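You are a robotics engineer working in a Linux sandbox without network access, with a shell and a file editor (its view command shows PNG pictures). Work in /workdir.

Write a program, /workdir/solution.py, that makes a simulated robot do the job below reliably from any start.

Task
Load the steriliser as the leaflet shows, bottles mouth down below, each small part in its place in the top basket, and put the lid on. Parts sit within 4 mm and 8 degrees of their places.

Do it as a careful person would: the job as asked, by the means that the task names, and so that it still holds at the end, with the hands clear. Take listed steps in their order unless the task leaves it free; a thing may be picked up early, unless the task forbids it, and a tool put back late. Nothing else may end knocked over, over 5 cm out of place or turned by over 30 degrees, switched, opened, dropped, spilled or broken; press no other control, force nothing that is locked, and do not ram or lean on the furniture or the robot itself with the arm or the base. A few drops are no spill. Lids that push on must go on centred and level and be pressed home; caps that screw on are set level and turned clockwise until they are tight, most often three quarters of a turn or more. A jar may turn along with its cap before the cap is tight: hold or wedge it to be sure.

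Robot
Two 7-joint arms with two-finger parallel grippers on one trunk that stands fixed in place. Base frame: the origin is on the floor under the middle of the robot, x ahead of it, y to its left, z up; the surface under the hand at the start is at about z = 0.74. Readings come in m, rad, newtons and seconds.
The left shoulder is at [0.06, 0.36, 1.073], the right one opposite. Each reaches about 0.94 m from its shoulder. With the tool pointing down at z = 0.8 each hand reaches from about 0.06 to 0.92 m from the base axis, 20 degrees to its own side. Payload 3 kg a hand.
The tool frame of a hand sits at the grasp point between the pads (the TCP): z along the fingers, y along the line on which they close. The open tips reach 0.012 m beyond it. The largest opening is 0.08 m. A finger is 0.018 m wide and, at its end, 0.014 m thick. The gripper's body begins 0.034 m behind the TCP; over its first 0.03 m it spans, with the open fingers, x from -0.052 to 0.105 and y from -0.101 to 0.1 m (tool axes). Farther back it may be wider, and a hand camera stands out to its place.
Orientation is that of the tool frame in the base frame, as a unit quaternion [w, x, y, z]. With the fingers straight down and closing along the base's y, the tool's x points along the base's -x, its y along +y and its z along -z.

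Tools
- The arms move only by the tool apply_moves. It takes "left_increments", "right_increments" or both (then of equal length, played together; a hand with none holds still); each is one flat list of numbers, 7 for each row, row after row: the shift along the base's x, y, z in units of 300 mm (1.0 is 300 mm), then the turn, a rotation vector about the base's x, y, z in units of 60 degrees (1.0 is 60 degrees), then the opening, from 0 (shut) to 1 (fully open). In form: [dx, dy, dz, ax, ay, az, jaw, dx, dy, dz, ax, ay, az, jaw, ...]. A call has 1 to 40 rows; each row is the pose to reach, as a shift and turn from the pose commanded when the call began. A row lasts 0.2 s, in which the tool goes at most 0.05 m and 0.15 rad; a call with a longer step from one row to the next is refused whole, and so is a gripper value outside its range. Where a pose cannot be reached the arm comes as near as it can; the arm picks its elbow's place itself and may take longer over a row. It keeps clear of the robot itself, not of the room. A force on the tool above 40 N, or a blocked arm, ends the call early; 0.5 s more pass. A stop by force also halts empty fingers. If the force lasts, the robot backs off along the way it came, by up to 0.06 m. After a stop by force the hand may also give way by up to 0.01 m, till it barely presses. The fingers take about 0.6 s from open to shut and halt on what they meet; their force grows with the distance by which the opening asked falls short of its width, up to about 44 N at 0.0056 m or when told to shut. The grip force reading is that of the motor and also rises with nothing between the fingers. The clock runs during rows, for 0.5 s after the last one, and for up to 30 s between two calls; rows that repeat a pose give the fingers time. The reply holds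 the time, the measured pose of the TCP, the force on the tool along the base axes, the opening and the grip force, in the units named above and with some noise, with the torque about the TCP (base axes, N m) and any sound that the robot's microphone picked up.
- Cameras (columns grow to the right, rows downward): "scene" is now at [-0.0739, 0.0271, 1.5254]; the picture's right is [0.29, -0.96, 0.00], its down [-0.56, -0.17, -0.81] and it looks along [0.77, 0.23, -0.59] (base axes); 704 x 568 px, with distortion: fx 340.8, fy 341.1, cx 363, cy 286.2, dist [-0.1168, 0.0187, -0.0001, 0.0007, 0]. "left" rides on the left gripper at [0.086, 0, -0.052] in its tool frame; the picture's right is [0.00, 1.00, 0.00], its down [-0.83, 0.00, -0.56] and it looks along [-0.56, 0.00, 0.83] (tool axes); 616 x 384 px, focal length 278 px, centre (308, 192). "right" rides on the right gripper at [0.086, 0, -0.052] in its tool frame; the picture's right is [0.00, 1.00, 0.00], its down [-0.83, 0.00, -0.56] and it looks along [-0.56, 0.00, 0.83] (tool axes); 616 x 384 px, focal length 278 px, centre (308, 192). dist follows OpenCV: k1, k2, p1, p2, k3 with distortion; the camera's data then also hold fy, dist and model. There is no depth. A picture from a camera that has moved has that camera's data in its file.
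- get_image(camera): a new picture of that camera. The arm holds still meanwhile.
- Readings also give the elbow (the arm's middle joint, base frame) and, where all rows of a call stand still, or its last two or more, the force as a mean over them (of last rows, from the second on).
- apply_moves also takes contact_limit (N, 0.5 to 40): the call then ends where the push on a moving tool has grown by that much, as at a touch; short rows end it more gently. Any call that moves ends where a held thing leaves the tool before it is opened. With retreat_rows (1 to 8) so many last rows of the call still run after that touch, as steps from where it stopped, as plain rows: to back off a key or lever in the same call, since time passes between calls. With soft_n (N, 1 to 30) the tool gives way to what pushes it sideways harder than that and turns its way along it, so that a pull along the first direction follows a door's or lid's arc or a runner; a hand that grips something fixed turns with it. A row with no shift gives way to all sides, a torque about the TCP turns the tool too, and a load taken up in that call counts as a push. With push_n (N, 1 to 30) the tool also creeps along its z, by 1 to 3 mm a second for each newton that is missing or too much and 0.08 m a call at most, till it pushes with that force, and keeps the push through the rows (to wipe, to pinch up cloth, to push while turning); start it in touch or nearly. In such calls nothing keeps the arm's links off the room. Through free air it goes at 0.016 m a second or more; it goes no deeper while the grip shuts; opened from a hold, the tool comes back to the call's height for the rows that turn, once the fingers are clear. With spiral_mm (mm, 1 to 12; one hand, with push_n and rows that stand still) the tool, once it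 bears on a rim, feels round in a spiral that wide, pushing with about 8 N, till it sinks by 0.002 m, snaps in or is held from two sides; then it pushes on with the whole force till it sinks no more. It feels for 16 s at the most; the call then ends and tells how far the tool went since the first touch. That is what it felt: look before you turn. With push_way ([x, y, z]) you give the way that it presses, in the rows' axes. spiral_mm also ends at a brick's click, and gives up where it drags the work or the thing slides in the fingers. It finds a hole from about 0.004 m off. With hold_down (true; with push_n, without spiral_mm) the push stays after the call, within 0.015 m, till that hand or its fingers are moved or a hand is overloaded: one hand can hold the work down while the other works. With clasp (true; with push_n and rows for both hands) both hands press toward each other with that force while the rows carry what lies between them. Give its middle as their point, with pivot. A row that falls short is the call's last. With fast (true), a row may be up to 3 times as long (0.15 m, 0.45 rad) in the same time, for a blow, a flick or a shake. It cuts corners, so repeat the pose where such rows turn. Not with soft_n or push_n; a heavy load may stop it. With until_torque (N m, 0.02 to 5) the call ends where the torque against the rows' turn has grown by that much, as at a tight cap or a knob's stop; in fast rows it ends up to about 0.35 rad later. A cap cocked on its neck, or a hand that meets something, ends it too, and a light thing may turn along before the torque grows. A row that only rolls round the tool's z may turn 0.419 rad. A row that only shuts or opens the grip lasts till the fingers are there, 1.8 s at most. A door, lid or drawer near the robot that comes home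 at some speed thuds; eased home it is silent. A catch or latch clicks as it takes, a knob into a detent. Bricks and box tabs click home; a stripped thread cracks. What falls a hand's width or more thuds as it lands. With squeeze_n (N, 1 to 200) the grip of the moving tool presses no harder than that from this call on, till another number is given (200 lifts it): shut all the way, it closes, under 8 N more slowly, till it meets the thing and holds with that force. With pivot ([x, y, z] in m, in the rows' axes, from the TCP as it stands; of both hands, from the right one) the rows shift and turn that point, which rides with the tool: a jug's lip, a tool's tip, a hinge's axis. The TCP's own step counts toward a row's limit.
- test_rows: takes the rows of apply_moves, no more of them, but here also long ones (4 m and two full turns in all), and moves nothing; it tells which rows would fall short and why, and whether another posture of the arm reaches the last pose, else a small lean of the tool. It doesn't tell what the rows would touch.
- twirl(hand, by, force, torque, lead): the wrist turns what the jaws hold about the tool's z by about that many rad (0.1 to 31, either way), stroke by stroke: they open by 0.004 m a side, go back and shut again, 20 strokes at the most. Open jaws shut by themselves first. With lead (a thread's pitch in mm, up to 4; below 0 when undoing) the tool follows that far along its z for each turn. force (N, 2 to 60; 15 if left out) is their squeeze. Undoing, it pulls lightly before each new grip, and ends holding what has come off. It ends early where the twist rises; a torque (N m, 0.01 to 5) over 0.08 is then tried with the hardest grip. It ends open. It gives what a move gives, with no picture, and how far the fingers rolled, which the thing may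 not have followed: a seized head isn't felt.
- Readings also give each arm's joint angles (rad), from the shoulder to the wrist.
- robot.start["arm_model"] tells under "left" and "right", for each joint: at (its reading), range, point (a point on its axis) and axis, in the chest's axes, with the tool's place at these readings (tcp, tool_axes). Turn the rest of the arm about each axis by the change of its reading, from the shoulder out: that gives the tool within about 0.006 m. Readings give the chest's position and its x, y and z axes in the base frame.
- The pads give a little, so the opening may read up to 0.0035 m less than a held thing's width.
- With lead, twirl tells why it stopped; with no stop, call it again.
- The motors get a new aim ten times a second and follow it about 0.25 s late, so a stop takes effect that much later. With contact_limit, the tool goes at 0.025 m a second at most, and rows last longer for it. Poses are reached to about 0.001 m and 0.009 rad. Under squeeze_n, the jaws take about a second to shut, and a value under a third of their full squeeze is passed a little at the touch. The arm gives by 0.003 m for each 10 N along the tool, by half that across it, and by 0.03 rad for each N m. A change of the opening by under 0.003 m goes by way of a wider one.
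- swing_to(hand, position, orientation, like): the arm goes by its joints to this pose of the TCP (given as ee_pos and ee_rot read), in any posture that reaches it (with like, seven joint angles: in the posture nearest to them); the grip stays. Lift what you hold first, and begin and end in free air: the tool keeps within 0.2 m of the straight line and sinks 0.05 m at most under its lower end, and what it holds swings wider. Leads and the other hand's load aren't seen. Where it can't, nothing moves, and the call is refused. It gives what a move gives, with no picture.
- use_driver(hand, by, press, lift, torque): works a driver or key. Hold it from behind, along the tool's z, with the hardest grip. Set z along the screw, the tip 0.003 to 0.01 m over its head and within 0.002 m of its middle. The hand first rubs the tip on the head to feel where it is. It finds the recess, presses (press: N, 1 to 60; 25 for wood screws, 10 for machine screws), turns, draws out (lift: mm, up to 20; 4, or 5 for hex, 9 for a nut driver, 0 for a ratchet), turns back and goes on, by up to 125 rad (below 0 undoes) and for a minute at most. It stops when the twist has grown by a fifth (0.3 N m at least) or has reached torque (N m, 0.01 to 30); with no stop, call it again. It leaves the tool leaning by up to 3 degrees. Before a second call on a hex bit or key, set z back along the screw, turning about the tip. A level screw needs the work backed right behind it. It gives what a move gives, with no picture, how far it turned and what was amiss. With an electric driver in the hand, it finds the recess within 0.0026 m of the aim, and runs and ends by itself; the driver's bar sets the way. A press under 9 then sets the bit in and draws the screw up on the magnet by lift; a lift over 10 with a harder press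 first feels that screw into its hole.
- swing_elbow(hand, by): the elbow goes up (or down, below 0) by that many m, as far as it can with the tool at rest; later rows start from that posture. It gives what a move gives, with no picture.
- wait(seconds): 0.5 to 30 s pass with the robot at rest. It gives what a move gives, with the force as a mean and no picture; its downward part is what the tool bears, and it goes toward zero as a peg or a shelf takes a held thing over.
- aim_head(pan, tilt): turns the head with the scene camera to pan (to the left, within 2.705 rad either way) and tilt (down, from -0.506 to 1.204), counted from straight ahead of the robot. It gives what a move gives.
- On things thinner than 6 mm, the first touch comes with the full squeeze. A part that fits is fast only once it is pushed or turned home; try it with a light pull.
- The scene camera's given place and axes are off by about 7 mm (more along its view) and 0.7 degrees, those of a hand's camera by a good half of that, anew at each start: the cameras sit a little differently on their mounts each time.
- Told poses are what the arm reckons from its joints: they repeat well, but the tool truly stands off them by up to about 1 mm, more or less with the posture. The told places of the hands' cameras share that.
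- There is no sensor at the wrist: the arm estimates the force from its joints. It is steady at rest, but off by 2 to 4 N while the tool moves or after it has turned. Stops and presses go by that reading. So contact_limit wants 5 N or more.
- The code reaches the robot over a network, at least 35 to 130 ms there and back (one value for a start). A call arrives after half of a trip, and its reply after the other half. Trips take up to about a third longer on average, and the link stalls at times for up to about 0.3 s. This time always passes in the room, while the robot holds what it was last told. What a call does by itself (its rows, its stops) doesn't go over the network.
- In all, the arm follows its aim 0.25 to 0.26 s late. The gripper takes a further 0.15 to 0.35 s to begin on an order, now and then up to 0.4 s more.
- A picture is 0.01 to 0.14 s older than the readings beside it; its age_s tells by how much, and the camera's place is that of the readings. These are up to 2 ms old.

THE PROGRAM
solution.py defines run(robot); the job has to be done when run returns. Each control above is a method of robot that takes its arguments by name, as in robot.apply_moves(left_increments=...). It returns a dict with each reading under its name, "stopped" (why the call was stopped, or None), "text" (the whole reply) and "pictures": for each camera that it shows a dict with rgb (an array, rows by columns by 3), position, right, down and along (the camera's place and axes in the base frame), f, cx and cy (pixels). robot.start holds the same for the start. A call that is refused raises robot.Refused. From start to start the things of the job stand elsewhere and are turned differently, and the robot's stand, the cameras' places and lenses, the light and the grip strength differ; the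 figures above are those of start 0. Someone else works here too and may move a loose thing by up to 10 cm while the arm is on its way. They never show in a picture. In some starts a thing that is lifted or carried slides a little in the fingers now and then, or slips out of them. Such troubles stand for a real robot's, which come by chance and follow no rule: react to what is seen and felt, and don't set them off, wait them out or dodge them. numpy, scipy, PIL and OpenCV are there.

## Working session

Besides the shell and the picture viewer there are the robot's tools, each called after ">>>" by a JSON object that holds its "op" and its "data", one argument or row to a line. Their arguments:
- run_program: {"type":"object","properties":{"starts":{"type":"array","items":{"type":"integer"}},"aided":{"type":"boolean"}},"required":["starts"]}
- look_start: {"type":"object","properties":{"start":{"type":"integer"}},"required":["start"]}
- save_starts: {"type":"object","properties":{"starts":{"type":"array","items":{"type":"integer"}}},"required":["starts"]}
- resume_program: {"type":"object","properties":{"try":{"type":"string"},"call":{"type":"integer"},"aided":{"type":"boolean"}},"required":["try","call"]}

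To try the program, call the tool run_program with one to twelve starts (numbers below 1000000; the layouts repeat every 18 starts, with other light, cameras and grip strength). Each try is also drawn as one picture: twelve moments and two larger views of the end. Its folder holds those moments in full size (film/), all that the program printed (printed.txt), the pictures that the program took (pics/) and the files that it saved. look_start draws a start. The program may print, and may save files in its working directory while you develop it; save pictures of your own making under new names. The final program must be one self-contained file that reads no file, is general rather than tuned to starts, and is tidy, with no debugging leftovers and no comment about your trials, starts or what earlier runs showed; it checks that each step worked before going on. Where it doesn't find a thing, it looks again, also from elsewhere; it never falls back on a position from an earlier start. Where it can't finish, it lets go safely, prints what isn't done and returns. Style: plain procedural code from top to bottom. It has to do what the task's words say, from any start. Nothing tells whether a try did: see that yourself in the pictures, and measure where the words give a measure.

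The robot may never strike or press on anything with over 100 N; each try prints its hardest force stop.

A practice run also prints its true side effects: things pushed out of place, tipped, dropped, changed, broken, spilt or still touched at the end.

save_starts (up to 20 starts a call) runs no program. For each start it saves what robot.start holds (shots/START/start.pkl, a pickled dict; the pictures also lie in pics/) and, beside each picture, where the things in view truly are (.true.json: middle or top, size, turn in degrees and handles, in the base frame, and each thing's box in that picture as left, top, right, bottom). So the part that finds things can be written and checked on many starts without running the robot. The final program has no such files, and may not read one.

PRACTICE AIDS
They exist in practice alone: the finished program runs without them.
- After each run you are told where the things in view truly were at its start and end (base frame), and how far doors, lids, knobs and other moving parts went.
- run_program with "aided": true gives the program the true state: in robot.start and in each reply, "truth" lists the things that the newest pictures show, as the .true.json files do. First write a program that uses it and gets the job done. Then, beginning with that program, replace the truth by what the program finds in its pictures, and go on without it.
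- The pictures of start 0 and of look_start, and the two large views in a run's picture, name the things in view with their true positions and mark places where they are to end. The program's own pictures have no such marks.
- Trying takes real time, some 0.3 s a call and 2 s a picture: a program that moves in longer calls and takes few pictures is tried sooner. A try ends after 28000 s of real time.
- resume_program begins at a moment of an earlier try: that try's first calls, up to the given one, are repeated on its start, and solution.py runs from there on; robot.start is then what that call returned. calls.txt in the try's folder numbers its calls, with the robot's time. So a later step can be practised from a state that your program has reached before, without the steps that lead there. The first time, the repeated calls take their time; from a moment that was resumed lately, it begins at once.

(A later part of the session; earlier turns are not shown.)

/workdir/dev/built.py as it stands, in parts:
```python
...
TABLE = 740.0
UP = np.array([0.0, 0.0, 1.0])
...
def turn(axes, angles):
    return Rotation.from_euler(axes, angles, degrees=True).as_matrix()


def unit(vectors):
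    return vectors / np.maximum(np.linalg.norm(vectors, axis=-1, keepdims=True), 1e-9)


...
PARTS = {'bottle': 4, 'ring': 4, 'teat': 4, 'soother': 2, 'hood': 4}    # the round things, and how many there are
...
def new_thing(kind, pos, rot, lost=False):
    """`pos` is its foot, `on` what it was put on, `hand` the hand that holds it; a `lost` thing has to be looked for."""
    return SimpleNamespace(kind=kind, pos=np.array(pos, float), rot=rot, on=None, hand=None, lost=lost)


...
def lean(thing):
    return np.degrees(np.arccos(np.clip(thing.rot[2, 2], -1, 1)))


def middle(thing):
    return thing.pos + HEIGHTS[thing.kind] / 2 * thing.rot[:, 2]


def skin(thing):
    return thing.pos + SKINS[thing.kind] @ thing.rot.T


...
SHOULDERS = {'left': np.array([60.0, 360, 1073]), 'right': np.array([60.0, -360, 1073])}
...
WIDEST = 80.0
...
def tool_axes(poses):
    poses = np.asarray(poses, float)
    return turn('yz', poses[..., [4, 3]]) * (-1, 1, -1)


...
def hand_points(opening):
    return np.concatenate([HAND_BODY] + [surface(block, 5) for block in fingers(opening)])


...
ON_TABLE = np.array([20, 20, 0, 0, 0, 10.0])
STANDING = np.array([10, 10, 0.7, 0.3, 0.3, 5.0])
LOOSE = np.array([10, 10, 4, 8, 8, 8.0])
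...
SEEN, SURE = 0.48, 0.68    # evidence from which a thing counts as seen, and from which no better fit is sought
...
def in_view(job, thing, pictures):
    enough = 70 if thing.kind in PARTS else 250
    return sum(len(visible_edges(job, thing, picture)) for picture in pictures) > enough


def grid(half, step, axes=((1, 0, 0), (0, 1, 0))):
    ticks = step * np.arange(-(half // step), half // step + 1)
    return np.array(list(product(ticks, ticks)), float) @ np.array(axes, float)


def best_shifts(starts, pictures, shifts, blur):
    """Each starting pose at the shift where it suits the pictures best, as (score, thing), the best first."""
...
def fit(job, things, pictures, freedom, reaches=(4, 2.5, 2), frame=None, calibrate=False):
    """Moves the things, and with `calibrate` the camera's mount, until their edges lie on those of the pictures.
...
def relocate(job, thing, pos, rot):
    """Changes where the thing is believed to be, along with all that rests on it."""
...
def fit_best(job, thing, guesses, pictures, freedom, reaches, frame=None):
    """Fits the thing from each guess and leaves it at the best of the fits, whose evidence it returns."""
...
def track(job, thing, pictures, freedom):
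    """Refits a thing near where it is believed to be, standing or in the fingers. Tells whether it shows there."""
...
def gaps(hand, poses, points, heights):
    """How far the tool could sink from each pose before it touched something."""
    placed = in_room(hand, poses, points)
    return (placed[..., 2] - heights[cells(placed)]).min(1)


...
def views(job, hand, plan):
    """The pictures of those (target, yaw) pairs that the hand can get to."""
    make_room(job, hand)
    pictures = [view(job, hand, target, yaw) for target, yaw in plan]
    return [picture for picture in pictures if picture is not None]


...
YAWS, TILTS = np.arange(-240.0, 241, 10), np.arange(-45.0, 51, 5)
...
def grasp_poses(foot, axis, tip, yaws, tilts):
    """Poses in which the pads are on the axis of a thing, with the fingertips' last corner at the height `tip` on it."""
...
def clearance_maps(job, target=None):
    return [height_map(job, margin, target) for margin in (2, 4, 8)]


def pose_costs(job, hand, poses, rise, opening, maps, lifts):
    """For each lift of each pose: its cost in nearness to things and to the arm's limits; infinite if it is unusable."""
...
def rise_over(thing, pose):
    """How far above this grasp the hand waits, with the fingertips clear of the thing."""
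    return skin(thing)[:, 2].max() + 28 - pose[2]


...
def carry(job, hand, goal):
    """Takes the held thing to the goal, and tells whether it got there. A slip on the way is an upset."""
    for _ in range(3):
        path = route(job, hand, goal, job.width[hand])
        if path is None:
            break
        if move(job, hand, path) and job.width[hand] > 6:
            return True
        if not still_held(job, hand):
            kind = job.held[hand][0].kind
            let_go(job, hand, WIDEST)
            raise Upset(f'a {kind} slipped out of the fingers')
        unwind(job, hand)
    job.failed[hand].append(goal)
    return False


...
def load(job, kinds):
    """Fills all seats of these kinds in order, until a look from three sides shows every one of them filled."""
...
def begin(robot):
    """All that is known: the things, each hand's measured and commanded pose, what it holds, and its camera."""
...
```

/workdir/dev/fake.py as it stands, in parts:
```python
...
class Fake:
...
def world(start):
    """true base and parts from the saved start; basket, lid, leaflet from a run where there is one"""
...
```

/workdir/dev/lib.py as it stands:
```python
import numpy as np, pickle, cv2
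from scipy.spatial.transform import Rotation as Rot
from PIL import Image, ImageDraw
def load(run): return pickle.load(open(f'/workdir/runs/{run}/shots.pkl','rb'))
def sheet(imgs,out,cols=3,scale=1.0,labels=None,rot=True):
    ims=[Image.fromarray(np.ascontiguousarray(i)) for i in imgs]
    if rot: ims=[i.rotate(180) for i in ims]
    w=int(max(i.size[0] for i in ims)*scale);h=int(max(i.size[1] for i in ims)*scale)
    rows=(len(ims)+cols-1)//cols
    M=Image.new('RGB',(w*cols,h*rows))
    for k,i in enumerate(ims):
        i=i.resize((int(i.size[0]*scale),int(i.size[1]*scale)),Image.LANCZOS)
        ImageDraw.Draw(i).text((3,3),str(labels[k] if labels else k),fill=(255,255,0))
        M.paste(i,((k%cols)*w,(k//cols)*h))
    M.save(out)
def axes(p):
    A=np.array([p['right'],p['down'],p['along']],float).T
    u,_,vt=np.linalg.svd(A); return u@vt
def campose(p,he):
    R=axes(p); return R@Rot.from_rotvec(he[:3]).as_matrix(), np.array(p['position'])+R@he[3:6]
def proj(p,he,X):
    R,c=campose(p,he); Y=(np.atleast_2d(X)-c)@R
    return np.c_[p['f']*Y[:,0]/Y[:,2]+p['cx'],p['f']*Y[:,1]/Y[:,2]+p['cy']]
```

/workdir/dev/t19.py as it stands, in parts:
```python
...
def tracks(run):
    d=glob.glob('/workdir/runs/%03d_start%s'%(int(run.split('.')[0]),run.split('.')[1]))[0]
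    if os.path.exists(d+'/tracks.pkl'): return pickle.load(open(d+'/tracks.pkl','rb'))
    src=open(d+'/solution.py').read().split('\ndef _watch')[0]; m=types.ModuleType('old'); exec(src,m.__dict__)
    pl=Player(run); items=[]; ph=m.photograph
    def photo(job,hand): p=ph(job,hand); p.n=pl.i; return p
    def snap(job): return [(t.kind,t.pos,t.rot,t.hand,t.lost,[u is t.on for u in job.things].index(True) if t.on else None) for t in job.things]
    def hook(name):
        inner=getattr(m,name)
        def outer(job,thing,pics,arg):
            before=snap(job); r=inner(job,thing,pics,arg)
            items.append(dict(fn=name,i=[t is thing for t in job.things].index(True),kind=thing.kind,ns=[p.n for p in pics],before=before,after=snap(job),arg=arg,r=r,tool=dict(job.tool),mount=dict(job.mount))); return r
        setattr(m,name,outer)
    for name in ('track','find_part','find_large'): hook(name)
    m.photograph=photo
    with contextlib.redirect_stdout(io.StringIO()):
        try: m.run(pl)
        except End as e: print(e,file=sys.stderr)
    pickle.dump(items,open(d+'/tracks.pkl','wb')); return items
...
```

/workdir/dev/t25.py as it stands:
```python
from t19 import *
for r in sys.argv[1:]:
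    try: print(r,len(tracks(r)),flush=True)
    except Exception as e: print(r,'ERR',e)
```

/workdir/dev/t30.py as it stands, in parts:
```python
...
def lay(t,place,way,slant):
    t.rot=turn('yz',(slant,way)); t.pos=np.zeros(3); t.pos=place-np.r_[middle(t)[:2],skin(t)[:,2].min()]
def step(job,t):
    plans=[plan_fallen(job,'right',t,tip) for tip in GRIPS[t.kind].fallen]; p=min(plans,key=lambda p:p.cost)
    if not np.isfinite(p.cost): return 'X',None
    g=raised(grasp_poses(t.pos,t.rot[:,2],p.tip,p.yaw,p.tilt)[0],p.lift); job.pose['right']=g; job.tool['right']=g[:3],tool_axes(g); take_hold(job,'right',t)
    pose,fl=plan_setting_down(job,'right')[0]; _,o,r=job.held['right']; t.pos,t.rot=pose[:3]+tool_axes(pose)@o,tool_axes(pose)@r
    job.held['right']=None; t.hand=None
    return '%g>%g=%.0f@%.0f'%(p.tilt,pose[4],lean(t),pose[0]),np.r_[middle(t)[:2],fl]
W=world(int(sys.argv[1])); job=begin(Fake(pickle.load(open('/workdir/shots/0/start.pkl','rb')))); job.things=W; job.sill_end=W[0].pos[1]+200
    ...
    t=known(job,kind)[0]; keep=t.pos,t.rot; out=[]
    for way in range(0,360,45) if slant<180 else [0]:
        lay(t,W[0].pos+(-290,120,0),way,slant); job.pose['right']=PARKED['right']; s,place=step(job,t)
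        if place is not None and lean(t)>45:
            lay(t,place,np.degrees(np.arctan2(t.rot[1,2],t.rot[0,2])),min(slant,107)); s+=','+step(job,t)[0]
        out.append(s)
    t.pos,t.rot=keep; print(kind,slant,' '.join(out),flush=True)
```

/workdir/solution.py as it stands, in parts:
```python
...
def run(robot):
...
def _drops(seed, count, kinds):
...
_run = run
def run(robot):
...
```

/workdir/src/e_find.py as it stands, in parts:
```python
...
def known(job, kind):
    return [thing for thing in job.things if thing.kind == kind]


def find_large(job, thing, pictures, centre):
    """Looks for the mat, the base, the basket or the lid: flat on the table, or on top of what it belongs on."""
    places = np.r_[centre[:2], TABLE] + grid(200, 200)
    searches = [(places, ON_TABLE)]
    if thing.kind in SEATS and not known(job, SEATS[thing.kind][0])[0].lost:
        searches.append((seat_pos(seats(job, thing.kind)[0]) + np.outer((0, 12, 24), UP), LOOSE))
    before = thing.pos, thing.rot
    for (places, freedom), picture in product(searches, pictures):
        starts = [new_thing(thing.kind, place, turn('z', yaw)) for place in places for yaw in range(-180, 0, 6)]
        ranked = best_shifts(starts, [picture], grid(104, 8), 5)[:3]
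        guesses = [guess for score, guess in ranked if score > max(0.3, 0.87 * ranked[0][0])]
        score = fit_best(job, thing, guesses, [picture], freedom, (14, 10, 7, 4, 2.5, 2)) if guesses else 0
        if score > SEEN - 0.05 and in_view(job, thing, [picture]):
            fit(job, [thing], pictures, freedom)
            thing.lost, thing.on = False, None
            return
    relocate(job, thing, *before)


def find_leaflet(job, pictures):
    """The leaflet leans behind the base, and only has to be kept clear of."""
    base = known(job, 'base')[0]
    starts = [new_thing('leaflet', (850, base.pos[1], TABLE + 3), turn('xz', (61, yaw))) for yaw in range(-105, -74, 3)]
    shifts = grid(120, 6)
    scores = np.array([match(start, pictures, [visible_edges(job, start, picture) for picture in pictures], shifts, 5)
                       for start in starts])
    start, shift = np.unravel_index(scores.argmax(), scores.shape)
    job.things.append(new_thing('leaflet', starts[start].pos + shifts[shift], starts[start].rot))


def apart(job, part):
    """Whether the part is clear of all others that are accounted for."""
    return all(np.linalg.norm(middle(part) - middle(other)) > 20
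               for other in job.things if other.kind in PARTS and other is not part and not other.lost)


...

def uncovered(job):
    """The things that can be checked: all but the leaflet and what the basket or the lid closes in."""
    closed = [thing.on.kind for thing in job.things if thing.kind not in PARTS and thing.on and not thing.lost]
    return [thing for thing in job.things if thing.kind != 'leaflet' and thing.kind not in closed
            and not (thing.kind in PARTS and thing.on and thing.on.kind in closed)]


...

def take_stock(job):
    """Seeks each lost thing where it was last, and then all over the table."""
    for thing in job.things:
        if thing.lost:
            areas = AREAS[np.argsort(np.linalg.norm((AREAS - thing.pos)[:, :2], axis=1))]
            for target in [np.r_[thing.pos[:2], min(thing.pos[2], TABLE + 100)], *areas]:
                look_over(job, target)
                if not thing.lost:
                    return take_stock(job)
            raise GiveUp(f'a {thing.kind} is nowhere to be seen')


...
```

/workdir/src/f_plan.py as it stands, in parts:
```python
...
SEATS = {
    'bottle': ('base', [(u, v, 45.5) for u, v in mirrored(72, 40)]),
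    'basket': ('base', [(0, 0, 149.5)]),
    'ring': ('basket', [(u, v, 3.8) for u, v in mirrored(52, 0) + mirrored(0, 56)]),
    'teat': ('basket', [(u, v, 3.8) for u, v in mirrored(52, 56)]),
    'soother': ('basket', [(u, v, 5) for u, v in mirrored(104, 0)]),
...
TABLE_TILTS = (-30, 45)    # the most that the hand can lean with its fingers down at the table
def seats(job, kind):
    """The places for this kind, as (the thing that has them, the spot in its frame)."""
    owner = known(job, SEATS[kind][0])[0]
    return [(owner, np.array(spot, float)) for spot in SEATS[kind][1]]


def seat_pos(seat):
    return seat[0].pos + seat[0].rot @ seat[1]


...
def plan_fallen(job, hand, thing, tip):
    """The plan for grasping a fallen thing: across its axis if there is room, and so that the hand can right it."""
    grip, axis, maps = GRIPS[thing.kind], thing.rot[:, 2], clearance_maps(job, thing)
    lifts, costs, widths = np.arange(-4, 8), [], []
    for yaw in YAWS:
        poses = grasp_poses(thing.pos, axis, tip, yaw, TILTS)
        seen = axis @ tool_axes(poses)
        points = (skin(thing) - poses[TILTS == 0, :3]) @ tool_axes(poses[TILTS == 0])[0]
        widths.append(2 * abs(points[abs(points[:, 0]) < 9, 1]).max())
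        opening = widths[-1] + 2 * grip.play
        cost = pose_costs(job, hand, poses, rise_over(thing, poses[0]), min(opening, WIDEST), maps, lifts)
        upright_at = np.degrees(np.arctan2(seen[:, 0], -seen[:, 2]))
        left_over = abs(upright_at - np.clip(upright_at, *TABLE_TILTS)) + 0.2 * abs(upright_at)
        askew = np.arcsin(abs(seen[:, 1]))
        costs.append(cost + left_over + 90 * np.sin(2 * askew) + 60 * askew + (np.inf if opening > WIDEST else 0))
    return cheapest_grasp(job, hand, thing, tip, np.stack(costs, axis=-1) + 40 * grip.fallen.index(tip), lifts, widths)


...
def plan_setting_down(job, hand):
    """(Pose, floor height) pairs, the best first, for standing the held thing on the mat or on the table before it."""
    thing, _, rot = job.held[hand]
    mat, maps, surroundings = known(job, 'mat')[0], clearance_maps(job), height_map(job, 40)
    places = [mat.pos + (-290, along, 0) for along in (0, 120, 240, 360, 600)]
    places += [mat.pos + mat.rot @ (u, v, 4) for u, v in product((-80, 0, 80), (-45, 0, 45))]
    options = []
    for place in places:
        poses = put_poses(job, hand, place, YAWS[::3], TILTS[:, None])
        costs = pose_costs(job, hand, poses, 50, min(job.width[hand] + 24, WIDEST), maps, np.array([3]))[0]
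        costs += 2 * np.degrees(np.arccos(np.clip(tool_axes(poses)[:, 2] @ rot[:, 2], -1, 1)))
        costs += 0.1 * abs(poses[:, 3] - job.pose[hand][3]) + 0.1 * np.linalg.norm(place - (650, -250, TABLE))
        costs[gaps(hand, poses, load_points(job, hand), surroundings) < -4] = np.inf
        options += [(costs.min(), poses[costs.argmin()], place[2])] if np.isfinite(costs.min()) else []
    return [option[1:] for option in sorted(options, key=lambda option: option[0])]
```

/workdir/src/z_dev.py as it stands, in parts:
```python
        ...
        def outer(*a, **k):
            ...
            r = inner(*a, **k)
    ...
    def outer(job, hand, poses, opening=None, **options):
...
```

```bash
cd /workdir && python3 - <<'E'
import re
p='src/e_find.py'; s=open(p).read()
old=s[s.index('def uncovered(job):'):s.index('def take_stock(job):')]
new='''def covered(job, thing):
    """Whether the basket or the lid is on the thing, or closes it in."""
    closed = [top.on for top in job.things if top.kind not in PARTS and top.on and not top.lost]
    return any(tray is thing or tray is thing.on and thing.kind in PARTS for tray in closed)


def look_over(job, target):
    """Looks at the target from three sides, checks the things near it from the top down, and seeks the lost ones."""
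    hand, side = ('left', -1) if target[1] > 0 else ('right', 1)
    pictures = views(job, hand, [(target, side * yaw) for yaw in (170, 60, -50)])
    for kinds, radius, find in ((('lid', 'basket', 'base', 'mat'), 250, find_large), (PARTS, 170, find_part)):
        things = [thing for kind in kinds for thing in known(job, kind) if pictures]
        for thing in things:
            near = np.linalg.norm((thing.pos - target)[:2]) < radius
            if near and not covered(job, thing) and in_view(job, thing, pictures):
                on_mat = thing.on and thing.on.kind == 'mat'
                freedom = ON_TABLE if thing.kind in ('mat', 'base') else STANDING if on_mat else LOOSE
                thing.lost = not track(job, thing, pictures, freedom) or thing.kind in PARTS and not apart(job, thing)
        for thing in reversed(things):
            if thing.lost:
                find(job, thing, pictures, target)


'''
s=s.replace(old,new); open(p,'w').write(s)
E
grep -n "uncovered" -r src dev/*.py; grep -v "^  #\|^ *$" runs/017_start110/printed.txt | tail -50 | cut -c1-200
```

```text
dev/built.py:918:def uncovered(job):
dev/built.py:930:        for thing in uncovered(job):
   track2 basket 0.81 [-0.2  0.5  0.3] [-0.  -0.1  0.1]
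FIND base lost 0.00 [681.1 123.4 740. ] lean 0 head -107 cpu 10
   track2 ring 0.84 [ 0.3  0.1 -0.1] [ 0.4 -1.3 -0. ]
   track2 ring 0.83 [-0.1 -0.1 -0.3] [-0.4 -1.9  0. ]
   track2 teat 0.78 [ 0.8 -0.9 -1.6] [-2.7 -2.5 -0. ]
   track2 teat 0.78 [ 0.4 -1.4 -1.9] [-0.7 -0.2 -0. ]
FIND soother lost 0.21 [1023.9  350.8  772.7] lean 89 head -10 cpu 13
LOOK [840. 170. 740.] cpu 23 ba 1.0/0.4/0.2 bo 0.8/-0.4/0.7 bo 1.8/-1.5/2.2 bo 0.1/0.2/0.4 bo 0.9/-0.4/0.4 ri 0.6/0.2/2.3 ri 0.1/0.4/1.9 ri 0.9/-0.3/4.8 ri 0.8/-0.1/0.8 te 0.3/0.1/0.1 te 1.0/-1.5/0.3 
   track3 mat 0.91 [-0.8  0.2  0. ] [ 0.   0.  -0.2]
   track3 basket 0.84 [-1.7 -0.4  0.8] [0.2 0.1 0.2]
FIND base lost 0.11 [681.1 123.4 740. ] lean 0 head -107 cpu 16
   track3 soother 0.81 [ 0.7 -0.5  0.1] [ 0.  -0.1 -0. ]
   track3 hood 0.95 [ 2.6  0.2 -0. ] [-0. -0.  0.]
FIND soother found 0.72 [ 686.9 -270.6  777. ] lean 130 head 79 cpu 4
LOOK [ 660. -110.  740.] cpu 21 ba 1.5/1.2/0.3 bo 0.8/-0.4/0.7 bo 1.8/-1.5/2.2 bo 0.1/0.2/0.4 bo 0.9/-0.4/0.4 ri 0.6/0.2/2.3 ri 0.1/0.4/1.8 ri 0.9/-0.3/5.0 ri 0.8/-0.1/0.9 te 0.2/0.1/0.1 te 1.1/-1.5/0
   track3 mat 0.91 [3.2 0.3 0. ] [0.  0.  0.1]
FIND base lost 0.41 [681.1 123.4 740. ] lean 0 head -107 cpu 16
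   track3 hood 0.96 [-2.9 -0.4  0.2] [-0.1 -0.1  0. ]
   track3 hood 0.96 [-0.3 -0.2  0.2] [ 0.  -0.1 -0. ]
LOOK [ 840. -110.  740.] cpu 17 ba 1.5/1.2/0.3 bo 0.8/-0.4/0.7 bo 1.8/-1.5/2.2 bo 0.1/0.2/0.4 bo 0.9/-0.4/0.4 ri 0.6/0.2/2.3 ri 0.1/0.4/1.8 ri 0.9/-0.3/5.0 ri 0.8/-0.1/0.9 te 0.2/0.1/0.1 te 1.1/-1.5/0
FIND base lost 0.42 [681.1 123.4 740. ] lean 0 head -107 cpu 14
LOOK [400. 170. 740.] cpu 15 ba 1.5/1.2/0.3 bo 0.8/-0.4/0.7 bo 1.8/-1.5/2.2 bo 0.1/0.2/0.4 bo 0.9/-0.4/0.4 ri 0.6/0.2/2.3 ri 0.1/0.4/1.8 ri 0.9/-0.3/5.0 ri 0.8/-0.1/0.9 te 0.2/0.1/0.1 te 1.1/-1.5/0.1 
FIND base lost 0.46 [681.1 123.4 740. ] lean 0 head -107 cpu 16
LOOK [660. 470. 740.] cpu 17 ba 1.5/1.2/0.3 bo 0.8/-0.4/0.7 bo 1.8/-1.5/2.2 bo 0.1/0.2/0.4 bo 0.9/-0.4/0.4 ri 0.6/0.2/2.3 ri 0.1/0.4/1.8 ri 0.9/-0.3/5.0 ri 0.8/-0.1/0.9 te 0.2/0.1/0.1 te 1.1/-1.5/0.1 
FIND base lost 0.72 [681.1 123.4 740. ] lean 0 head -107 cpu 15
LOOK [ 400. -110.  740.] cpu 16 ba 1.5/1.2/0.3 bo 0.8/-0.4/0.7 bo 1.8/-1.5/2.2 bo 0.1/0.2/0.4 bo 0.9/-0.4/0.4 ri 0.6/0.2/2.3 ri 0.1/0.4/1.8 ri 0.9/-0.3/5.0 ri 0.8/-0.1/0.9 te 0.2/0.1/0.1 te 1.1/-1.5/0
   track2 lid 0.87 [-0.6 -0.2 -0.1] [-0.4  0.4 -0.1]
FIND base lost 0.76 [681.1 123.4 740. ] lean 0 head -107 cpu 10
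LOOK [840. 470. 740.] cpu 10 ba 1.5/1.2/0.3 bo 0.8/-0.4/0.7 bo 1.8/-1.5/2.2 bo 0.1/0.2/0.4 bo 0.9/-0.4/0.4 ri 0.6/0.2/2.3 ri 0.1/0.4/1.8 ri 0.9/-0.3/5.0 ri 0.8/-0.1/0.9 te 0.2/0.1/0.1 te 1.1/-1.5/0.1 
FIND base lost 0.63 [681.1 123.4 740. ] lean 0 head -107 cpu 14
LOOK [400. 470. 740.] cpu 15 ba 1.5/1.2/0.3 bo 0.8/-0.4/0.7 bo 1.8/-1.5/2.2 bo 0.1/0.2/0.4 bo 0.9/-0.4/0.4 ri 0.6/0.2/2.3 ri 0.1/0.4/1.8 ri 0.9/-0.3/5.0 ri 0.8/-0.1/0.9 te 0.2/0.1/0.1 te 1.1/-1.5/0.1 
   track3 mat 0.91 [-0.3 -0.4  0. ] [0.  0.  0.2]
FIND base lost 0.89 [681.1 123.4 740. ] lean 0 head -107 cpu 15
   track3 soother 0.72 [ 0.2 -0.1 -0.3] [ 0.2  0.2 -0. ]
   track3 soother 0.80 [-2.5  0.7  0. ] [-0.1 -0.1 -0. ]
   track3 hood 0.94 [-1.   0.5  0.4] [-0.   0.1 -0. ]
   track3 hood 0.93 [-0.4  0.   0.3] [ 0.1  0.1 -0. ]
   track3 hood 0.92 [ 0.3  0.1 -0. ] [-0. -0. -0.]
LOOK [ 660. -330.  740.] cpu 16 ba 1.5/1.2/0.3 bo 0.8/-0.4/0.7 bo 1.8/-1.5/2.2 bo 0.1/0.2/0.4 bo 0.9/-0.4/0.4 ri 0.6/0.2/2.3 ri 0.1/0.4/1.8 ri 0.9/-0.3/5.0 ri 0.8/-0.1/0.9 te 0.2/0.1/0.1 te 1.1/-1.5/0
   track3 mat 0.92 [-1.3 -0.2  0. ] [ 0.  0. -0.]
FIND base lost 0.68 [681.1 123.4 740. ] lean 0 head -107 cpu 15
   track3 soother 0.69 [0.2 0.4 0.1] [-0.6 -0.7  0.1]
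   track3 hood 0.94 [ 1.8  0.3 -0.3] [-0. -0.  0.]
   track3 hood 0.93 [ 1.7  0.4 -0.3] [-0.1  0.   0. ]
   track3 hood 0.92 [ 1.6  0.5 -0.2] [-0.  0.  0.]
LOOK [ 840. -330.  740.] cpu 16 ba 1.5/1.2/0.3 bo 0.8/-0.4/0.7 bo 1.8/-1.5/2.2 bo 0.1/0.2/0.4 bo 0.9/-0.4/0.4 ri 0.6/0.2/2.3 ri 0.1/0.4/1.8 ri 0.9/-0.3/5.0 ri 0.8/-0.1/0.9 te 0.2/0.1/0.1 te 1.1/-1.5/0
FIND base lost 0.71 [681.1 123.4 740. ] lean 0 head -107 cpu 13
LOOK [ 400. -330.  740.] cpu 13 ba 1.5/1.2/0.3 bo 0.8/-0.4/0.7 bo 1.8/-1.5/2.2 bo 0.1/0.2/0.4 bo 0.9/-0.4/0.4 ri 0.6/0.2/2.3 ri 0.1/0.4/1.8 ri 0.9/-0.3/5.0 ri 0.8/-0.1/0.9 te 0.2/0.1/0.1 te 1.1/-1.5/0
Stopped, as a base is nowhere to be seen. Not in place: soother, soother, hood, hood, hood, hood, lid
calls 375 time [1175.2] cpu 373
```

```bash
cd /workdir && python3 - <<'E'
p='src/e_find.py'; s=open(p).read()
old=s[s.index('def find_large('):s.index('def find_leaflet(')]
new='''def find_large(job, thing, pictures, centre):
    """Looks for the mat, the base, the basket or the lid: flat on the table, or on top of what it belongs on."""
    searches = [(np.r_[centre[:2], TABLE] + grid(200, 200), ON_TABLE, None)]
    for seat in seats(job, thing.kind) if thing.kind in SEATS else ():
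        if not seat[0].lost:
            searches.append((seat_pos(seat) + np.outer((0, 12, 24), UP), LOOSE, seat[0]))
    before = thing.pos, thing.rot
    for (places, freedom, support), picture in product(searches, pictures):
        starts = [new_thing(thing.kind, place, turn('z', yaw)) for place in places for yaw in range(-180, 0, 6)]
        ranked = best_shifts(starts, [picture], grid(104, 8), 5)[:3]
        guesses = [guess for score, guess in ranked if score > max(0.3, 0.87 * ranked[0][0])]
        score = fit_best(job, thing, guesses, [picture], freedom, (14, 10, 7, 4, 2.5, 2)) if guesses else 0
        if score > SEEN - 0.05 and in_view(job, thing, [picture]):
            fit(job, [thing], pictures, freedom)
            thing.lost, thing.on = False, support
            return
    relocate(job, thing, *before)


'''
s=s.replace(old,new); open(p,'w').write(s)
p='src/f_plan.py'; s=open(p).read()
s=s.replace('''        left_over = abs(upright_at - np.clip(upright_at, *TABLE_TILTS)) + 0.2 * abs(upright_at)
        askew = np.arcsin(abs(seen[:, 1]))
        costs.append(cost + left_over + 90 * np.sin(2 * askew) + 60 * askew + (np.inf if opening > WIDEST else 0))
''','''        left_over = 3 * abs(upright_at - np.clip(upright_at, *TABLE_TILTS)) + 0.2 * abs(upright_at)
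        askew = np.arcsin(np.minimum(abs(seen[:, 1]), 1))
        costs.append(cost + left_over + 200 * np.sin(2 * askew) + 150 * askew + (np.inf if opening > WIDEST else 0))
''')
s=s.replace('''        costs += 2 * np.degrees(np.arccos(np.clip(tool_axes(poses)[:, 2] @ rot[:, 2], -1, 1)))
        costs += 0.1 * abs(poses[:, 3] - job.pose[hand][3]) + 0.1 * np.linalg.norm(place - (650, -250, TABLE))
''','''        axes, on_mat = tool_axes(poses) @ rot[:, 2], place[2] > TABLE + 2
        costs += (3 + 2 * on_mat) * np.degrees(np.arccos(np.clip(axes[:, 2], -1, 1)))
        costs -= 60 * axes[:, 0] * (not on_mat)    # should it topple, the hand can only right it from the far side
        costs += 0.1 * abs(poses[:, 3] - job.pose[hand][3]) + 0.1 * np.linalg.norm(place - (650, -250, TABLE))
''')
open(p,'w').write(s)
E
cat dev/mod.py; cd dev; time python3 t30.py 4; cat /tmp/a.txt
```

```text
import sys,glob,types,time,pickle
sys.path.insert(0,'/workdir/dev')
from lib import sheet, load as loadrun
src=''.join(open(f).read() for f in sorted(glob.glob('/workdir/src/[a-y]_*.py')))
open('/workdir/dev/built.py','w').write(src)
from built import *
import built
def mkjob(): return SimpleNamespace(things=[],mount={'left':np.zeros(6),'right':np.zeros(6)},cast={'left':np.zeros(2),'right':np.zeros(2)})
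def topic(job,p):
    h=p['cam']; s=p['state']; q=s[h+'_ee_rot']
    pic=aim(job,new_picture(job,h,p,(1000*np.array(s[h+'_ee_pos']),Rotation.from_quat(q,scalar_first=True).as_matrix()),1000*s[h+'_grip_width']))
    return pic
def draw(job,pic,things=None,k=2,crop=False):
    im=cv2.resize(np.clip(pic.smooth*1.3,0,255).astype(np.uint8),None,fx=k,fy=k,interpolation=cv2.INTER_CUBIC)
    fr=cv2.resize(pic.free.astype(np.uint8),None,fx=k,fy=k,interpolation=cv2.INTER_NEAREST); im[cv2.morphologyEx(fr,cv2.MORPH_GRADIENT,np.ones((2,2),np.uint8))>0]=(0,255,255)
    Q=[]
    for t in things or job.things:
        e=visible_edges(job,t,pic); q=project(pic,t.pos+e['point']@t.rot.T); Q.append(q)
        for s,b in zip(q,e['border']): cv2.circle(im,tuple(np.round(((s+.5)*k-.5)*16).astype(int).tolist()),14,(255,0,0) if b else (255,255,0),-1,cv2.LINE_AA,4)
    Q=np.concatenate(Q+[np.zeros((0,2))])
    if crop and len(Q):
        a=np.maximum(Q.min(0)-12,0).astype(int)*k; b=(Q.max(0)+12).astype(int)*k; im=im[a[1]:b[1],a[0]:b[0]]
    return im
def show(t): return '%s %s yaw %.2f tilt %.1f'%(t.kind,np.round(t.pos,1),heading(t),np.degrees(np.arccos(np.clip(t.rot[2,2],-1,1))))
def residuals(job,items,reach=2.5):
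    """items: (thing,picture) -> table per (kind, colour, r, z)"""
    T={}
    for t,p in items:
        e=visible_edges(job,t,p)
        if not len(e): continue
        X=t.pos+e['point']@t.rot.T; q=project(p,X); d=project(p,X+0.1*e['across']@t.rot.T)-q; n=unit(d)
        off=edge_offsets(p,e,q,n,reach)/(np.linalg.norm(d,axis=1)*10)
        r=np.full(len(e),1e9); G=(pixel(p.grain,q)*(n@(1,-1j))**2).real
        for s in SHAPES[t.kind]:
            rr=np.linalg.norm(np.maximum(abs(e['point'][:,:2]-s.at)-s.core,0),axis=1); ok=(e['colour']==s.colour)&(rr<=s.nodes[:,0].max()+.1)&(rr>0.5); r=np.where(ok,rr,r)
        for i in range(len(e)):
            az=e['across'][i,2]; flank=abs(e['normal'][i]@unit((p.eye-X[i])@t.rot))<0.05 and abs(az)<0.6
            z=e['point'][i,2]
            key=(t.kind,str(e['colour'][i]),'side' if flank else 'up' if az>0.25 else 'down' if az<-0.25 else 'lat',int(z//8*8+4) if flank else round(z,1),0 if flank else round(r[i]))
            T.setdefault(key,[]).append((off[i],az,G[i]))
    for k in sorted(T):
        a=np.array(T[k]); o=a[np.isfinite(a[:,0]),0]
        if len(a)>max(25,0.012*sum(map(len,T.values()))) and len(o)>5: print(*k,'n',len(a),'found %.2f med %.2f mad %.2f az %.2f ev %.2f'%(len(o)/len(a),np.median(o),np.median(abs(o-np.median(o))),a[:,1].mean(),a[:,2].mean()))
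teat 105 45>-30=30@412 30>-35=40@418 45>-35=25@413 50>-35=21@411 5>50=60@431,15>-45=45@426 0>50=55@417,10>50=65@416 -35>50=20@408 50>-35=21@409
ring 107 -25>50=32@414 30>-35=42@418 35>-35=37@417 50>-35=23@408 0>50=57@415,20>50=77@415 0>50=57@416,5>50=62@415 -20>50=37@414 50>-35=23@415
hood 97 -25>50=22@415 30>-40=27@420 35>-40=22@407 50>-40=9@408 0>50=47@418,15>50=62@415 0>50=47@419,10>50=57@418 -20>50=27@415 50>-40=9@411
bottle 90 -15>50=25@429 20>-45=25@446 15>-45=30@448 50>-40=5@407 10>50=50@443,0>50=40@420 10>50=50@449,-30>50=11@414 -5>50=35@435 50>-40=5@418
ring 180 50>-35=95@413,20>-35=52@418
194 apply_moves
17.110 65
116 apply_moves
17.114 36
192 apply_moves
17.111 66
112 apply_moves
17.115 34
real	1m1.295s
user	1m3.866s
sys	0m2.033s
```

```bash
cd /workdir && python3 - <<'E'
p='src/f_plan.py'; s=open(p).read()
s=s.replace('''        costs -= 60 * axes[:, 0] * (not on_mat)    # should it topple, the hand can only right it from the far side
''','''        inward = axes[:, :2] @ unit((SHOULDERS[hand] - place)[:2])    # what topples toward the arm is hard to right
        costs += 200 * np.maximum(inward, 0)
''').replace("mat.pos + (-290, along, 0)","mat.pos + (-250, along, 0)")
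open(p,'w').write(s)
E
cd dev; time python3 t30.py 4; cat /tmp/a.txt
```

```text
teat 105 45>-30=30@451 30>-35=40@450 45>-35=25@453 50>-35=21@451 5>50=60@451,50>-35=20@452 0>50=55@461,5>-35=65@446 -35>50=20@445 50>-35=21@453
ring 107 -25>50=32@455 30>-35=42@450 35>-35=37@448 50>-35=23@448 0>50=57@447,50>-35=22@449 0>50=57@458,5>-35=67@447 -20>50=37@456 50>-35=23@450
hood 97 -25>50=22@457 30>-40=27@449 35>-40=22@447 50>-40=9@448 0>50=47@445,50>-40=7@450 0>45=52@453,-35>50=13@451 -20>45=32@451 50>-35=13@450
bottle 90 -15>50=25@451 20>-45=25@444 15>-45=30@451 50>-45=7@454 10>50=50@451,-35>50=5@451 10>50=50@459,-35>50=6@448 -5>50=35@451 50>-40=5@458
ring 180 50>-35=95@453,5>-35=67@459
194 apply_moves
17.110 65
116 apply_moves
17.114 36
192 apply_moves
17.111 66
112 apply_moves
17.115 34
182 apply_moves
17.117 61
184 apply_moves
17.116 62
real	1m6.389s
user	1m8.726s
sys	0m2.512s
```

```bash
cd /workdir/dev && python3 - <<'E'
s=open('t30.py').read()
s=s.replace("return '%g>%g=%.0f@%.0f'%(p.tilt,pose[4],lean(t),pose[0])","return 'y%g %g>%g=%.0f@%.0f/%.0f way%.0f'%(p.yaw,p.tilt,pose[4],lean(t),*middle(t)[:2],np.degrees(np.arctan2(t.rot[1,2],t.rot[0,2])))")
s=s.replace("        if place is not None and lean(t)>45:\n            lay(t,place,np.degrees(np.arctan2(t.rot[1,2],t.rot[0,2])),min(slant,107)); s+=','+step(job,t)[0]","        for _ in range(3):\n          if place is not None and lean(t)>45:\n            lay(t,place,np.degrees(np.arctan2(t.rot[1,2],t.rot[0,2])),min(slant,107)); q,place=step(job,t); s+=', '+q")
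s=s.replace("for way in range(0,360,45) if","for way in (180,225) if").replace("' '.join(out)","'\\n   '.join(out)").replace("(-290,120,0)","(-250,120,0)")
open('t30.py','w').write(s)
E
time python3 t30.py 4
```

```text
teat 105 y0 0>50=55@451/-336 way-90, y-90 50>-35=20@448/-194 way120
   y40 0>50=55@465/34 way-24, y-20 5>-35=65@444/-184 way116, y-60 -5>50=50@445/-187 way114, y-70 -10>50=45@450/-306 way96
ring 107 y0 0>50=57@447/-193 way120, y120 50>-35=22@449/-197 way120
   y40 0>50=57@459/37 way-24, y-20 5>-35=67@447/-191 way116, y-60 -5>50=52@448/-193 way115, y-70 -10>50=47@450/-313 way96
hood 97 y0 0>50=47@443/-186 way120, y120 50>-40=7@450/-198 way120
   y40 0>45=52@453/-337 way-84, y100 -35>50=13@450/-195 way103
bottle 90 y0 0>50=40@451/-352 way-90
   y40 0>50=40@455/-352 way-82
ring 180 y-40 50>-35=95@460/35 way-30, y-30 5>-35=67@459/35 way-30, y-30 5>-35=67@459/35 way-30, y-30 5>-35=67@459/35 way-30
real	0m28.819s
user	0m31.138s
sys	0m1.202s
```

```bash
cd /workdir/dev && cat > t31.py <<'E'
from fake import *
np.set_printoptions(suppress=True,linewidth=200,precision=0)
def lay(t,place,way,slant):
    t.rot=turn('yz',(slant,way)); t.pos=np.zeros(3); t.pos=place-np.r_[middle(t)[:2],skin(t)[:,2].min()]
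W=world(4); job=begin(Fake(pickle.load(open('/workdir/shots/0/start.pkl','rb')))); job.things=W; job.sill_end=W[0].pos[1]+200
print([(t.kind,t.pos) for t in W[:5]])
t=known(job,'ring')[0]
print(TILTS)
for way,pl in ((116,(447,-191,740)),(120,(447,-191,740)),(-30,(459,35,740))):
    lay(t,np.array(pl,float),way,107); maps=clearance_maps(job,t)
    for yaw in (round(way,-1),round(way,-1)-180):
        poses=grasp_poses(t.pos,t.rot[:,2],1,yaw,TILTS)
        points = (skin(t) - poses[TILTS == 0, :3]) @ tool_axes(poses[TILTS == 0])[0]; w=2 * abs(points[abs(points[:, 0]) < 9, 1]).max()
        print(way,yaw,w,pose_costs(job,'right',poses,rise_over(t,poses[0]),w+8,maps,np.arange(-4,8)).min(0)); print('  ',gaps('right',poses,hand_points(w+8),maps[0]))
E
python3 t31.py
```

```text
[('mat', array([ 701., -320.,  740.])), ('base', array([634.,  19., 740.])), ('basket', array([618., 445., 740.])), ('lid', array([890., 494., 740.])), ('leaflet', array([826.,  67., 743.]))]
[-45. -40. -35. -30. -25. -20. -15. -10.  -5.   0.   5.  10.  15.  20.  25.  30.  35.  40.  45.  50.]
116 120 42.981599794426884 [inf 28. 24. 23. 23. 23. 22. 22. 20. 19. 32. 55. inf inf inf inf inf inf inf inf]
   [ -13.   -4.    6.   11.   11.   12.   12.   13.   14.   14.   14.   13.  -33.  -56.  -73.  -76.  -70. -104. -106. -119.]
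116 -60 42.9815997944269 [inf inf inf inf inf inf inf 66. 42. 27. 28. 28. 28. 27. 27. 26. 26. 28. 31. 33.]
   [-106. -104.  -70.  -76.  -73.  -56.  -33.   13.   14.   14.   14.   13.   12.   12.   11.   11.   11.   10.    8.   -0.]
120 120 42.00000000000006 [inf 28. 24. 23. 23. 23. 22. 22. 20. 19. 32. 55. inf inf inf inf inf inf inf inf]
   [ -13.   -4.    6.   11.   11.   12.   12.   13.   14.   14.   14.   13.  -33.  -56.  -73.  -76.  -70. -104. -106. -119.]
120 -60 42.00000000000006 [inf inf inf inf inf inf inf 66. 42. 27. 28. 28. 28. 28. 27. 26. 26. 28. 31. 33.]
   [-106. -104.  -70.  -76.  -73.  -56.  -33.   13.   14.   14.   14.   13.   12.   12.   11.   11.   11.   10.    8.   -0.]
-30 -30 42.000000000000014 [inf 42. 37. 32. 26. 20. 14.  8.  4.  0.  2. inf inf inf inf inf inf inf inf inf]
   [ -13.   -4.    6.   11.   11.   12.   12.   13.   14.   14.   14.  -28.  -80.  -99. -111. -123. -130. -136. -142. -149.]
-30 -210 42.00000000000002 [inf inf inf inf inf inf inf inf inf inf inf inf inf inf inf inf inf inf inf inf]
   [-151. -113. -104. -128. -120. -112. -105.  -99.  -92.  -85.  -78.  -71.  -63.  -55.  -20.   11.   11.   10.   10.    8.]
```

View /workdir/start0/pics/000_scene.png

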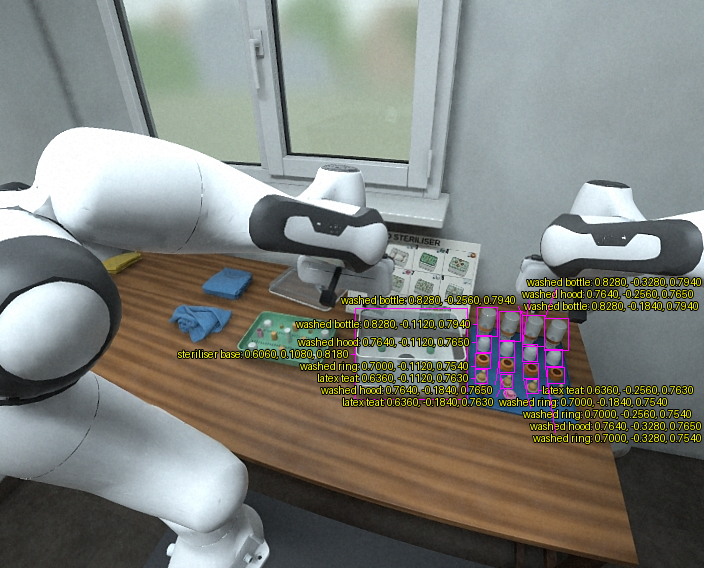

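```bash
cd /workdir/dev && python3 -c "
from fake import *
for s in range(18):
    W=world(s); print(s,[(t.kind[:3],t.pos[:2].round().astype(int).tolist()) for t in W[:4]])
"
```

```text
0 [('mat', [700, -220]), ('bas', [606, 108]), ('bas', [616, 488]), ('lid', [904, 538])]
1 [('mat', [731, -268]), ('bas', [688, 72]), ('bas', [661, 457]), ('lid', [895, 520])]
2 [('mat', [730, -265]), ('bas', [680, 123]), ('bas', [616, 443]), ('lid', [904, 548])]
3 [('mat', [701, -319]), ('bas', [617, 32]), ('bas', [606, 411]), ('lid', [916, 451])]
4 [('mat', [701, -320]), ('bas', [634, 19]), ('bas', [618, 445]), ('lid', [890, 494])]
5 [('mat', [728, -270]), ('bas', [661, 76]), ('bas', [616, 438]), ('lid', [904, 501])]
6 [('mat', [736, -269]), ('bas', [656, 89]), ('bas', [662, 509]), ('lid', [902, 496])]
7 [('mat', [704, -316]), ('bas', [612, 62]), ('bas', [616, 392]), ('lid', [904, 487])]
8 [('mat', [701, -319]), ('bas', [628, 49]), ('bas', [616, 399]), ('lid', [887, 478])]
9 [('mat', [701, -320]), ('bas', [635, 97]), ('bas', [599, 459]), ('lid', [883, 462])]
10 [('mat', [737, -270]), ('bas', [655, 97]), ('bas', [651, 451]), ('lid', [927, 518])]
11 [('mat', [730, -271]), ('bas', [662, 122]), ('bas', [649, 504]), ('lid', [934, 518])]
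12 [('mat', [700, -320]), ('bas', [635, 92]), ('bas', [616, 388]), ('lid', [904, 517])]
13 [('mat', [736, -267]), ('bas', [651, 100]), ('bas', [616, 441]), ('lid', [904, 525])]
14 [('mat', [700, -320]), ('bas', [636, 29]), ('bas', [616, 388]), ('lid', [904, 454])]
15 [('mat', [700, -420]), ('bas', [618, -76]), ('bas', [616, 288]), ('lid', [904, 349])]
16 [('mat', [700, -320]), ('bas', [614, 18]), ('bas', [616, 388]), ('lid', [904, 443])]
17 [('mat', [737, -363]), ('bas', [684, 27]), ('bas', [616, 345]), ('lid', [904, 452])]
```

```bash
cd /workdir && python3 - <<'E'
p='src/f_plan.py'; s=open(p).read()
s=s.replace("+ 0.1 * np.linalg.norm(place - (650, -250, TABLE))","+ abs(place - mat.pos) @ (0.1, 0.4, 0)").replace("for along in (0, 120, 240, 360, 600)","for along in (-20, 90, 220, 360, 600)")
open(p,'w').write(s)
p='dev/t30.py'; s=open(p).read()
s=s.replace("for way in (180,225) if","for way in (0,90,180,225,300) if").replace("(-250,120,0)","(-250,0,0)")
open(p,'w').write(s)
E
cd dev; time python3 t30.py 4; cat /tmp/a.txt | tail -4
```

```text
teat 105 y0 50>-35=20@451/-333 way90
   y-90 -5>50=50@451/-325 way90, y-90 -35>50=20@451/-333 way90
   y0 0>50=55@451/-356 way-90, y-90 50>-35=20@451/-346 way-90
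   y50 -5>50=50@449/-354 way-96, y80 -30>45=30@452/-349 way-83
   y-60 45>-45=15@451/-335 way90
ring 107 y0 45>-35=27@451/-335 way90
   y-90 -35>50=22@451/-336 way90
   y0 0>50=57@451/-348 way-90, y90 -35>45=27@451/-344 way-90
   y40 0>50=57@452/-348 way-84, y100 -35>50=22@450/-336 way109
   y120 -35>45=27@451/-344 way-90
hood 97 y0 45>-40=12@451/-335 way90
   y-90 -35>50=12@449/-336 way120
   y0 0>50=47@451/-355 way-90, y-90 50>-40=7@451/-342 way-90
   y40 0>50=47@453/-355 way-83, y100 -35>50=12@450/-344 way-105
   y120 -35>50=12@451/-344 way-90
bottle 90 y180 -25>50=15@451/-353 way-90
   y90 50>-40=0@451/-340 way-90
   y0 10>50=50@451/-378 way-90, y90 -35>50=5@451/-344 way-90
   y40 10>50=50@455/-378 way-83, y100 -35>50=6@448/-344 way-125
   y-60 50>-40=0@451/-340 way-178
ring 180 y40 50>-35=95@451/-330 way90, y-90 -35>50=22@451/-336 way90
161 apply_moves
17.113 53
112 apply_moves
17.112 34
real	0m27.701s
user	0m43.456s
sys	0m1.770s
```

```bash
cd /workdir/dev && cat truth.py; python3 - <<'E'
from t19 import *
for r in ('17.110','17.111','17.112','17.113','17.114','17.115','17.116','17.117'):
    I=tracks(r)
    for k,i in enumerate(I):
        if i['fn']=='find_part':
            a=i['after'][i['i']]; b=i['before'][i['i']]
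            print(r,k,i['kind'],i['ns'],np.round(i['arg']),'last',b[1].round(),'->','lost' if a[4] else 'found',a[1].round(),'lean %.0f'%np.degrees(np.arccos(np.clip(a[2][2,2],-1,1))))
E
```

```text
from replay import *
NAMES={'steriliser base':'base','washed bottle':'bottle','washed hood':'hood','washed ring':'ring','latex teat':'teat','dummy':'soother','top basket':'basket','steriliser lid':'lid'}
H={k:SKINS[k][:,2].max() for k in SKINS}
def true_things(truth,maxtilt=2):
    out=[]
    for t in truth or []:
        k=NAMES.get(t['name'])
        if k and t['tilt']<=maxtilt:
            p=np.array(t['centre'])*1000; p[2]-=H[k]/2; out.append(new_thing(k,p,turn('z',t['yaw'])))
    return out
def mounts(run):
    L=[l for l in open(glob.glob('/workdir/runs/%03d_start%s/printed.txt'%(int(run.split('.')[0]),run.split('.')[1]))[0])]
    f=lambda l:np.array(l[l.index('[')+1:l.index(']')].split(),float)
    return {'left':f([l for l in L if l.startswith('left [')][0]),'right':f([l for l in L if l.startswith('[')][0])}
```

```bash
cd /workdir/dev && ls -la ../runs/017*/tracks.pkl; cat replay.py; cat > t32.py <<'E'
from t19 import *
for r in ('17.110','17.111','17.112','17.113','17.114','17.115','17.116','17.117'):
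    I=tracks(r)
    for k,i in enumerate(I):
        if i['fn']=='find_part':
            a=i['after'][i['i']]; b=i['before'][i['i']]
            print(r,k,i['kind'],i['ns'],np.round(i['arg']),'last',b[1].round(),'->','lost' if a[4] else 'found',a[1].round(),'lean %.0f'%np.degrees(np.arccos(np.clip(a[2][2,2],-1,1))))
E
python3 t32.py
```

```text
-rw-r--r-- 1 agent agent  98644 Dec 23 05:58 ../runs/017_start110/tracks.pkl
-rw-r--r-- 1 agent agent 104555 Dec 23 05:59 ../runs/017_start111/tracks.pkl
-rw-r--r-- 1 agent agent  51546 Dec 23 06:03 ../runs/017_start112/tracks.pkl
-rw-r--r-- 1 agent agent  80898 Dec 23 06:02 ../runs/017_start113/tracks.pkl
-rw-r--r-- 1 agent agent  54369 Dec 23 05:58 ../runs/017_start114/tracks.pkl
-rw-r--r-- 1 agent agent  51546 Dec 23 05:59 ../runs/017_start115/tracks.pkl
-rw-r--r-- 1 agent agent  97412 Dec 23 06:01 ../runs/017_start116/tracks.pkl
-rw-r--r-- 1 agent agent  96203 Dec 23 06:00 ../runs/017_start117/tracks.pkl
from mod import *
class End(Exception): pass
def getlog(run):
    run,_,st=str(run).partition('.'); d=glob.glob(f'/workdir/runs/{int(run):03d}_start{st or "*"}')[0]; return pickle.load(open(d+'/log.pkl','rb'))
def unpack(r):
    r=dict(r)
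    if r.get('pictures'): r['pictures']={c:{**p,'rgb':cv2.imdecode(p['rgb'],1)} for c,p in r['pictures'].items()}
    return r
class Player:
    Refused=KeyError
    def __init__(s,run,stop=None): s.start,s.log=getlog(run); s.i=0; s.stop=stop or len(s.log); s.last=None
    def __getattr__(s,name):
        def call(**kw):
            if s.i>=s.stop or s.log[s.i][0]!=name: raise End(f'{s.i} {name}')
            s.i+=1; s.last=unpack(s.log[s.i-1][2]); return s.last
        return call
def pictures_of(run,job=None):
    """all pictures of a run with call number and truth"""
    pl=Player(run); job=job or begin(pl); out=[]
    for n,(name,kw,r) in enumerate(pl.log):
        if 'left_ee_pos' in r: take_readings(job,r)
        if name=='get_image':
            h=kw['camera']; out.append((n+1,h,r,job.tool[h],job.width[h]))
    def get(k):
        n,h,r,tool,w=out[k]; p=aim(job,new_picture(job,h,unpack(r)['pictures'][h],tool,w)); p.truth=r.get('truth'); p.n=n; return p
    return job,out,get
def play(run,stop=None,hook=None):
    pl=Player(run,stop); J=[]; b=built.begin; ph=built.photograph
    def begin2(r): J.append(b(r)); J[0].shots=[]; return J[0]
    def photo(job,hand):
        if hook and job.shots: hook(job,job.shots[-1])
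        p=ph(job,hand); p.truth=pl.last.get('truth'); p.n=pl.i; job.shots.append(p); return p
    built.begin=begin2; built.photograph=photo
    try: built.run(pl)
    except End as e: print('end of log',e)
    except Exception: import traceback; traceback.print_exc()
    built.begin=b; built.photograph=ph
    return J[0]
```

```bash
cd /workdir/dev && rm ../runs/017*/tracks.pkl && python3 - <<'E'
s=open('t19.py').read()
s=s.replace("src=open(d+'/solution.py').read().split('\\ndef _watch')[0]; m=types.ModuleType('old'); exec(src,m.__dict__)","src=open(d+'/solution.py').read().replace('\\n_watch()','\\n'); m=types.ModuleType('old'); exec(src,m.__dict__)")
s=s.replace("mount=dict(job.mount))); return r","mount=dict(job.mount)))\n            if sum(i['fn']=='find_part' for i in items)>7: raise End('enough')\n            return r")
s=s.replace("        try: m.run(pl)\n","        if getattr(m,'DROPS',[0])[0]: m._drops(int(abs(pl.start['left_ee_pos'][0] * 1e4 + pl.start['right_ee_pos'][1] * 1e6)) + int(pl.start['pictures']['left']['rgb'].sum()), *m.DROPS)\n        try: m._run(pl)\n")
open('t19.py','w').write(s)
E
(python3 t25.py 17.112 17.111 17.115 17.113 > /tmp/a.txt 2>&1 &) ; timeout 570 python3 t25.py 17.114 17.116 17.117 17.110; cat /tmp/a.txt
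```

```text
17.114 63
17.116 165
17.117 121
enough
17.112 67
17.111 123
17.115 130
enough
17.113 133
```

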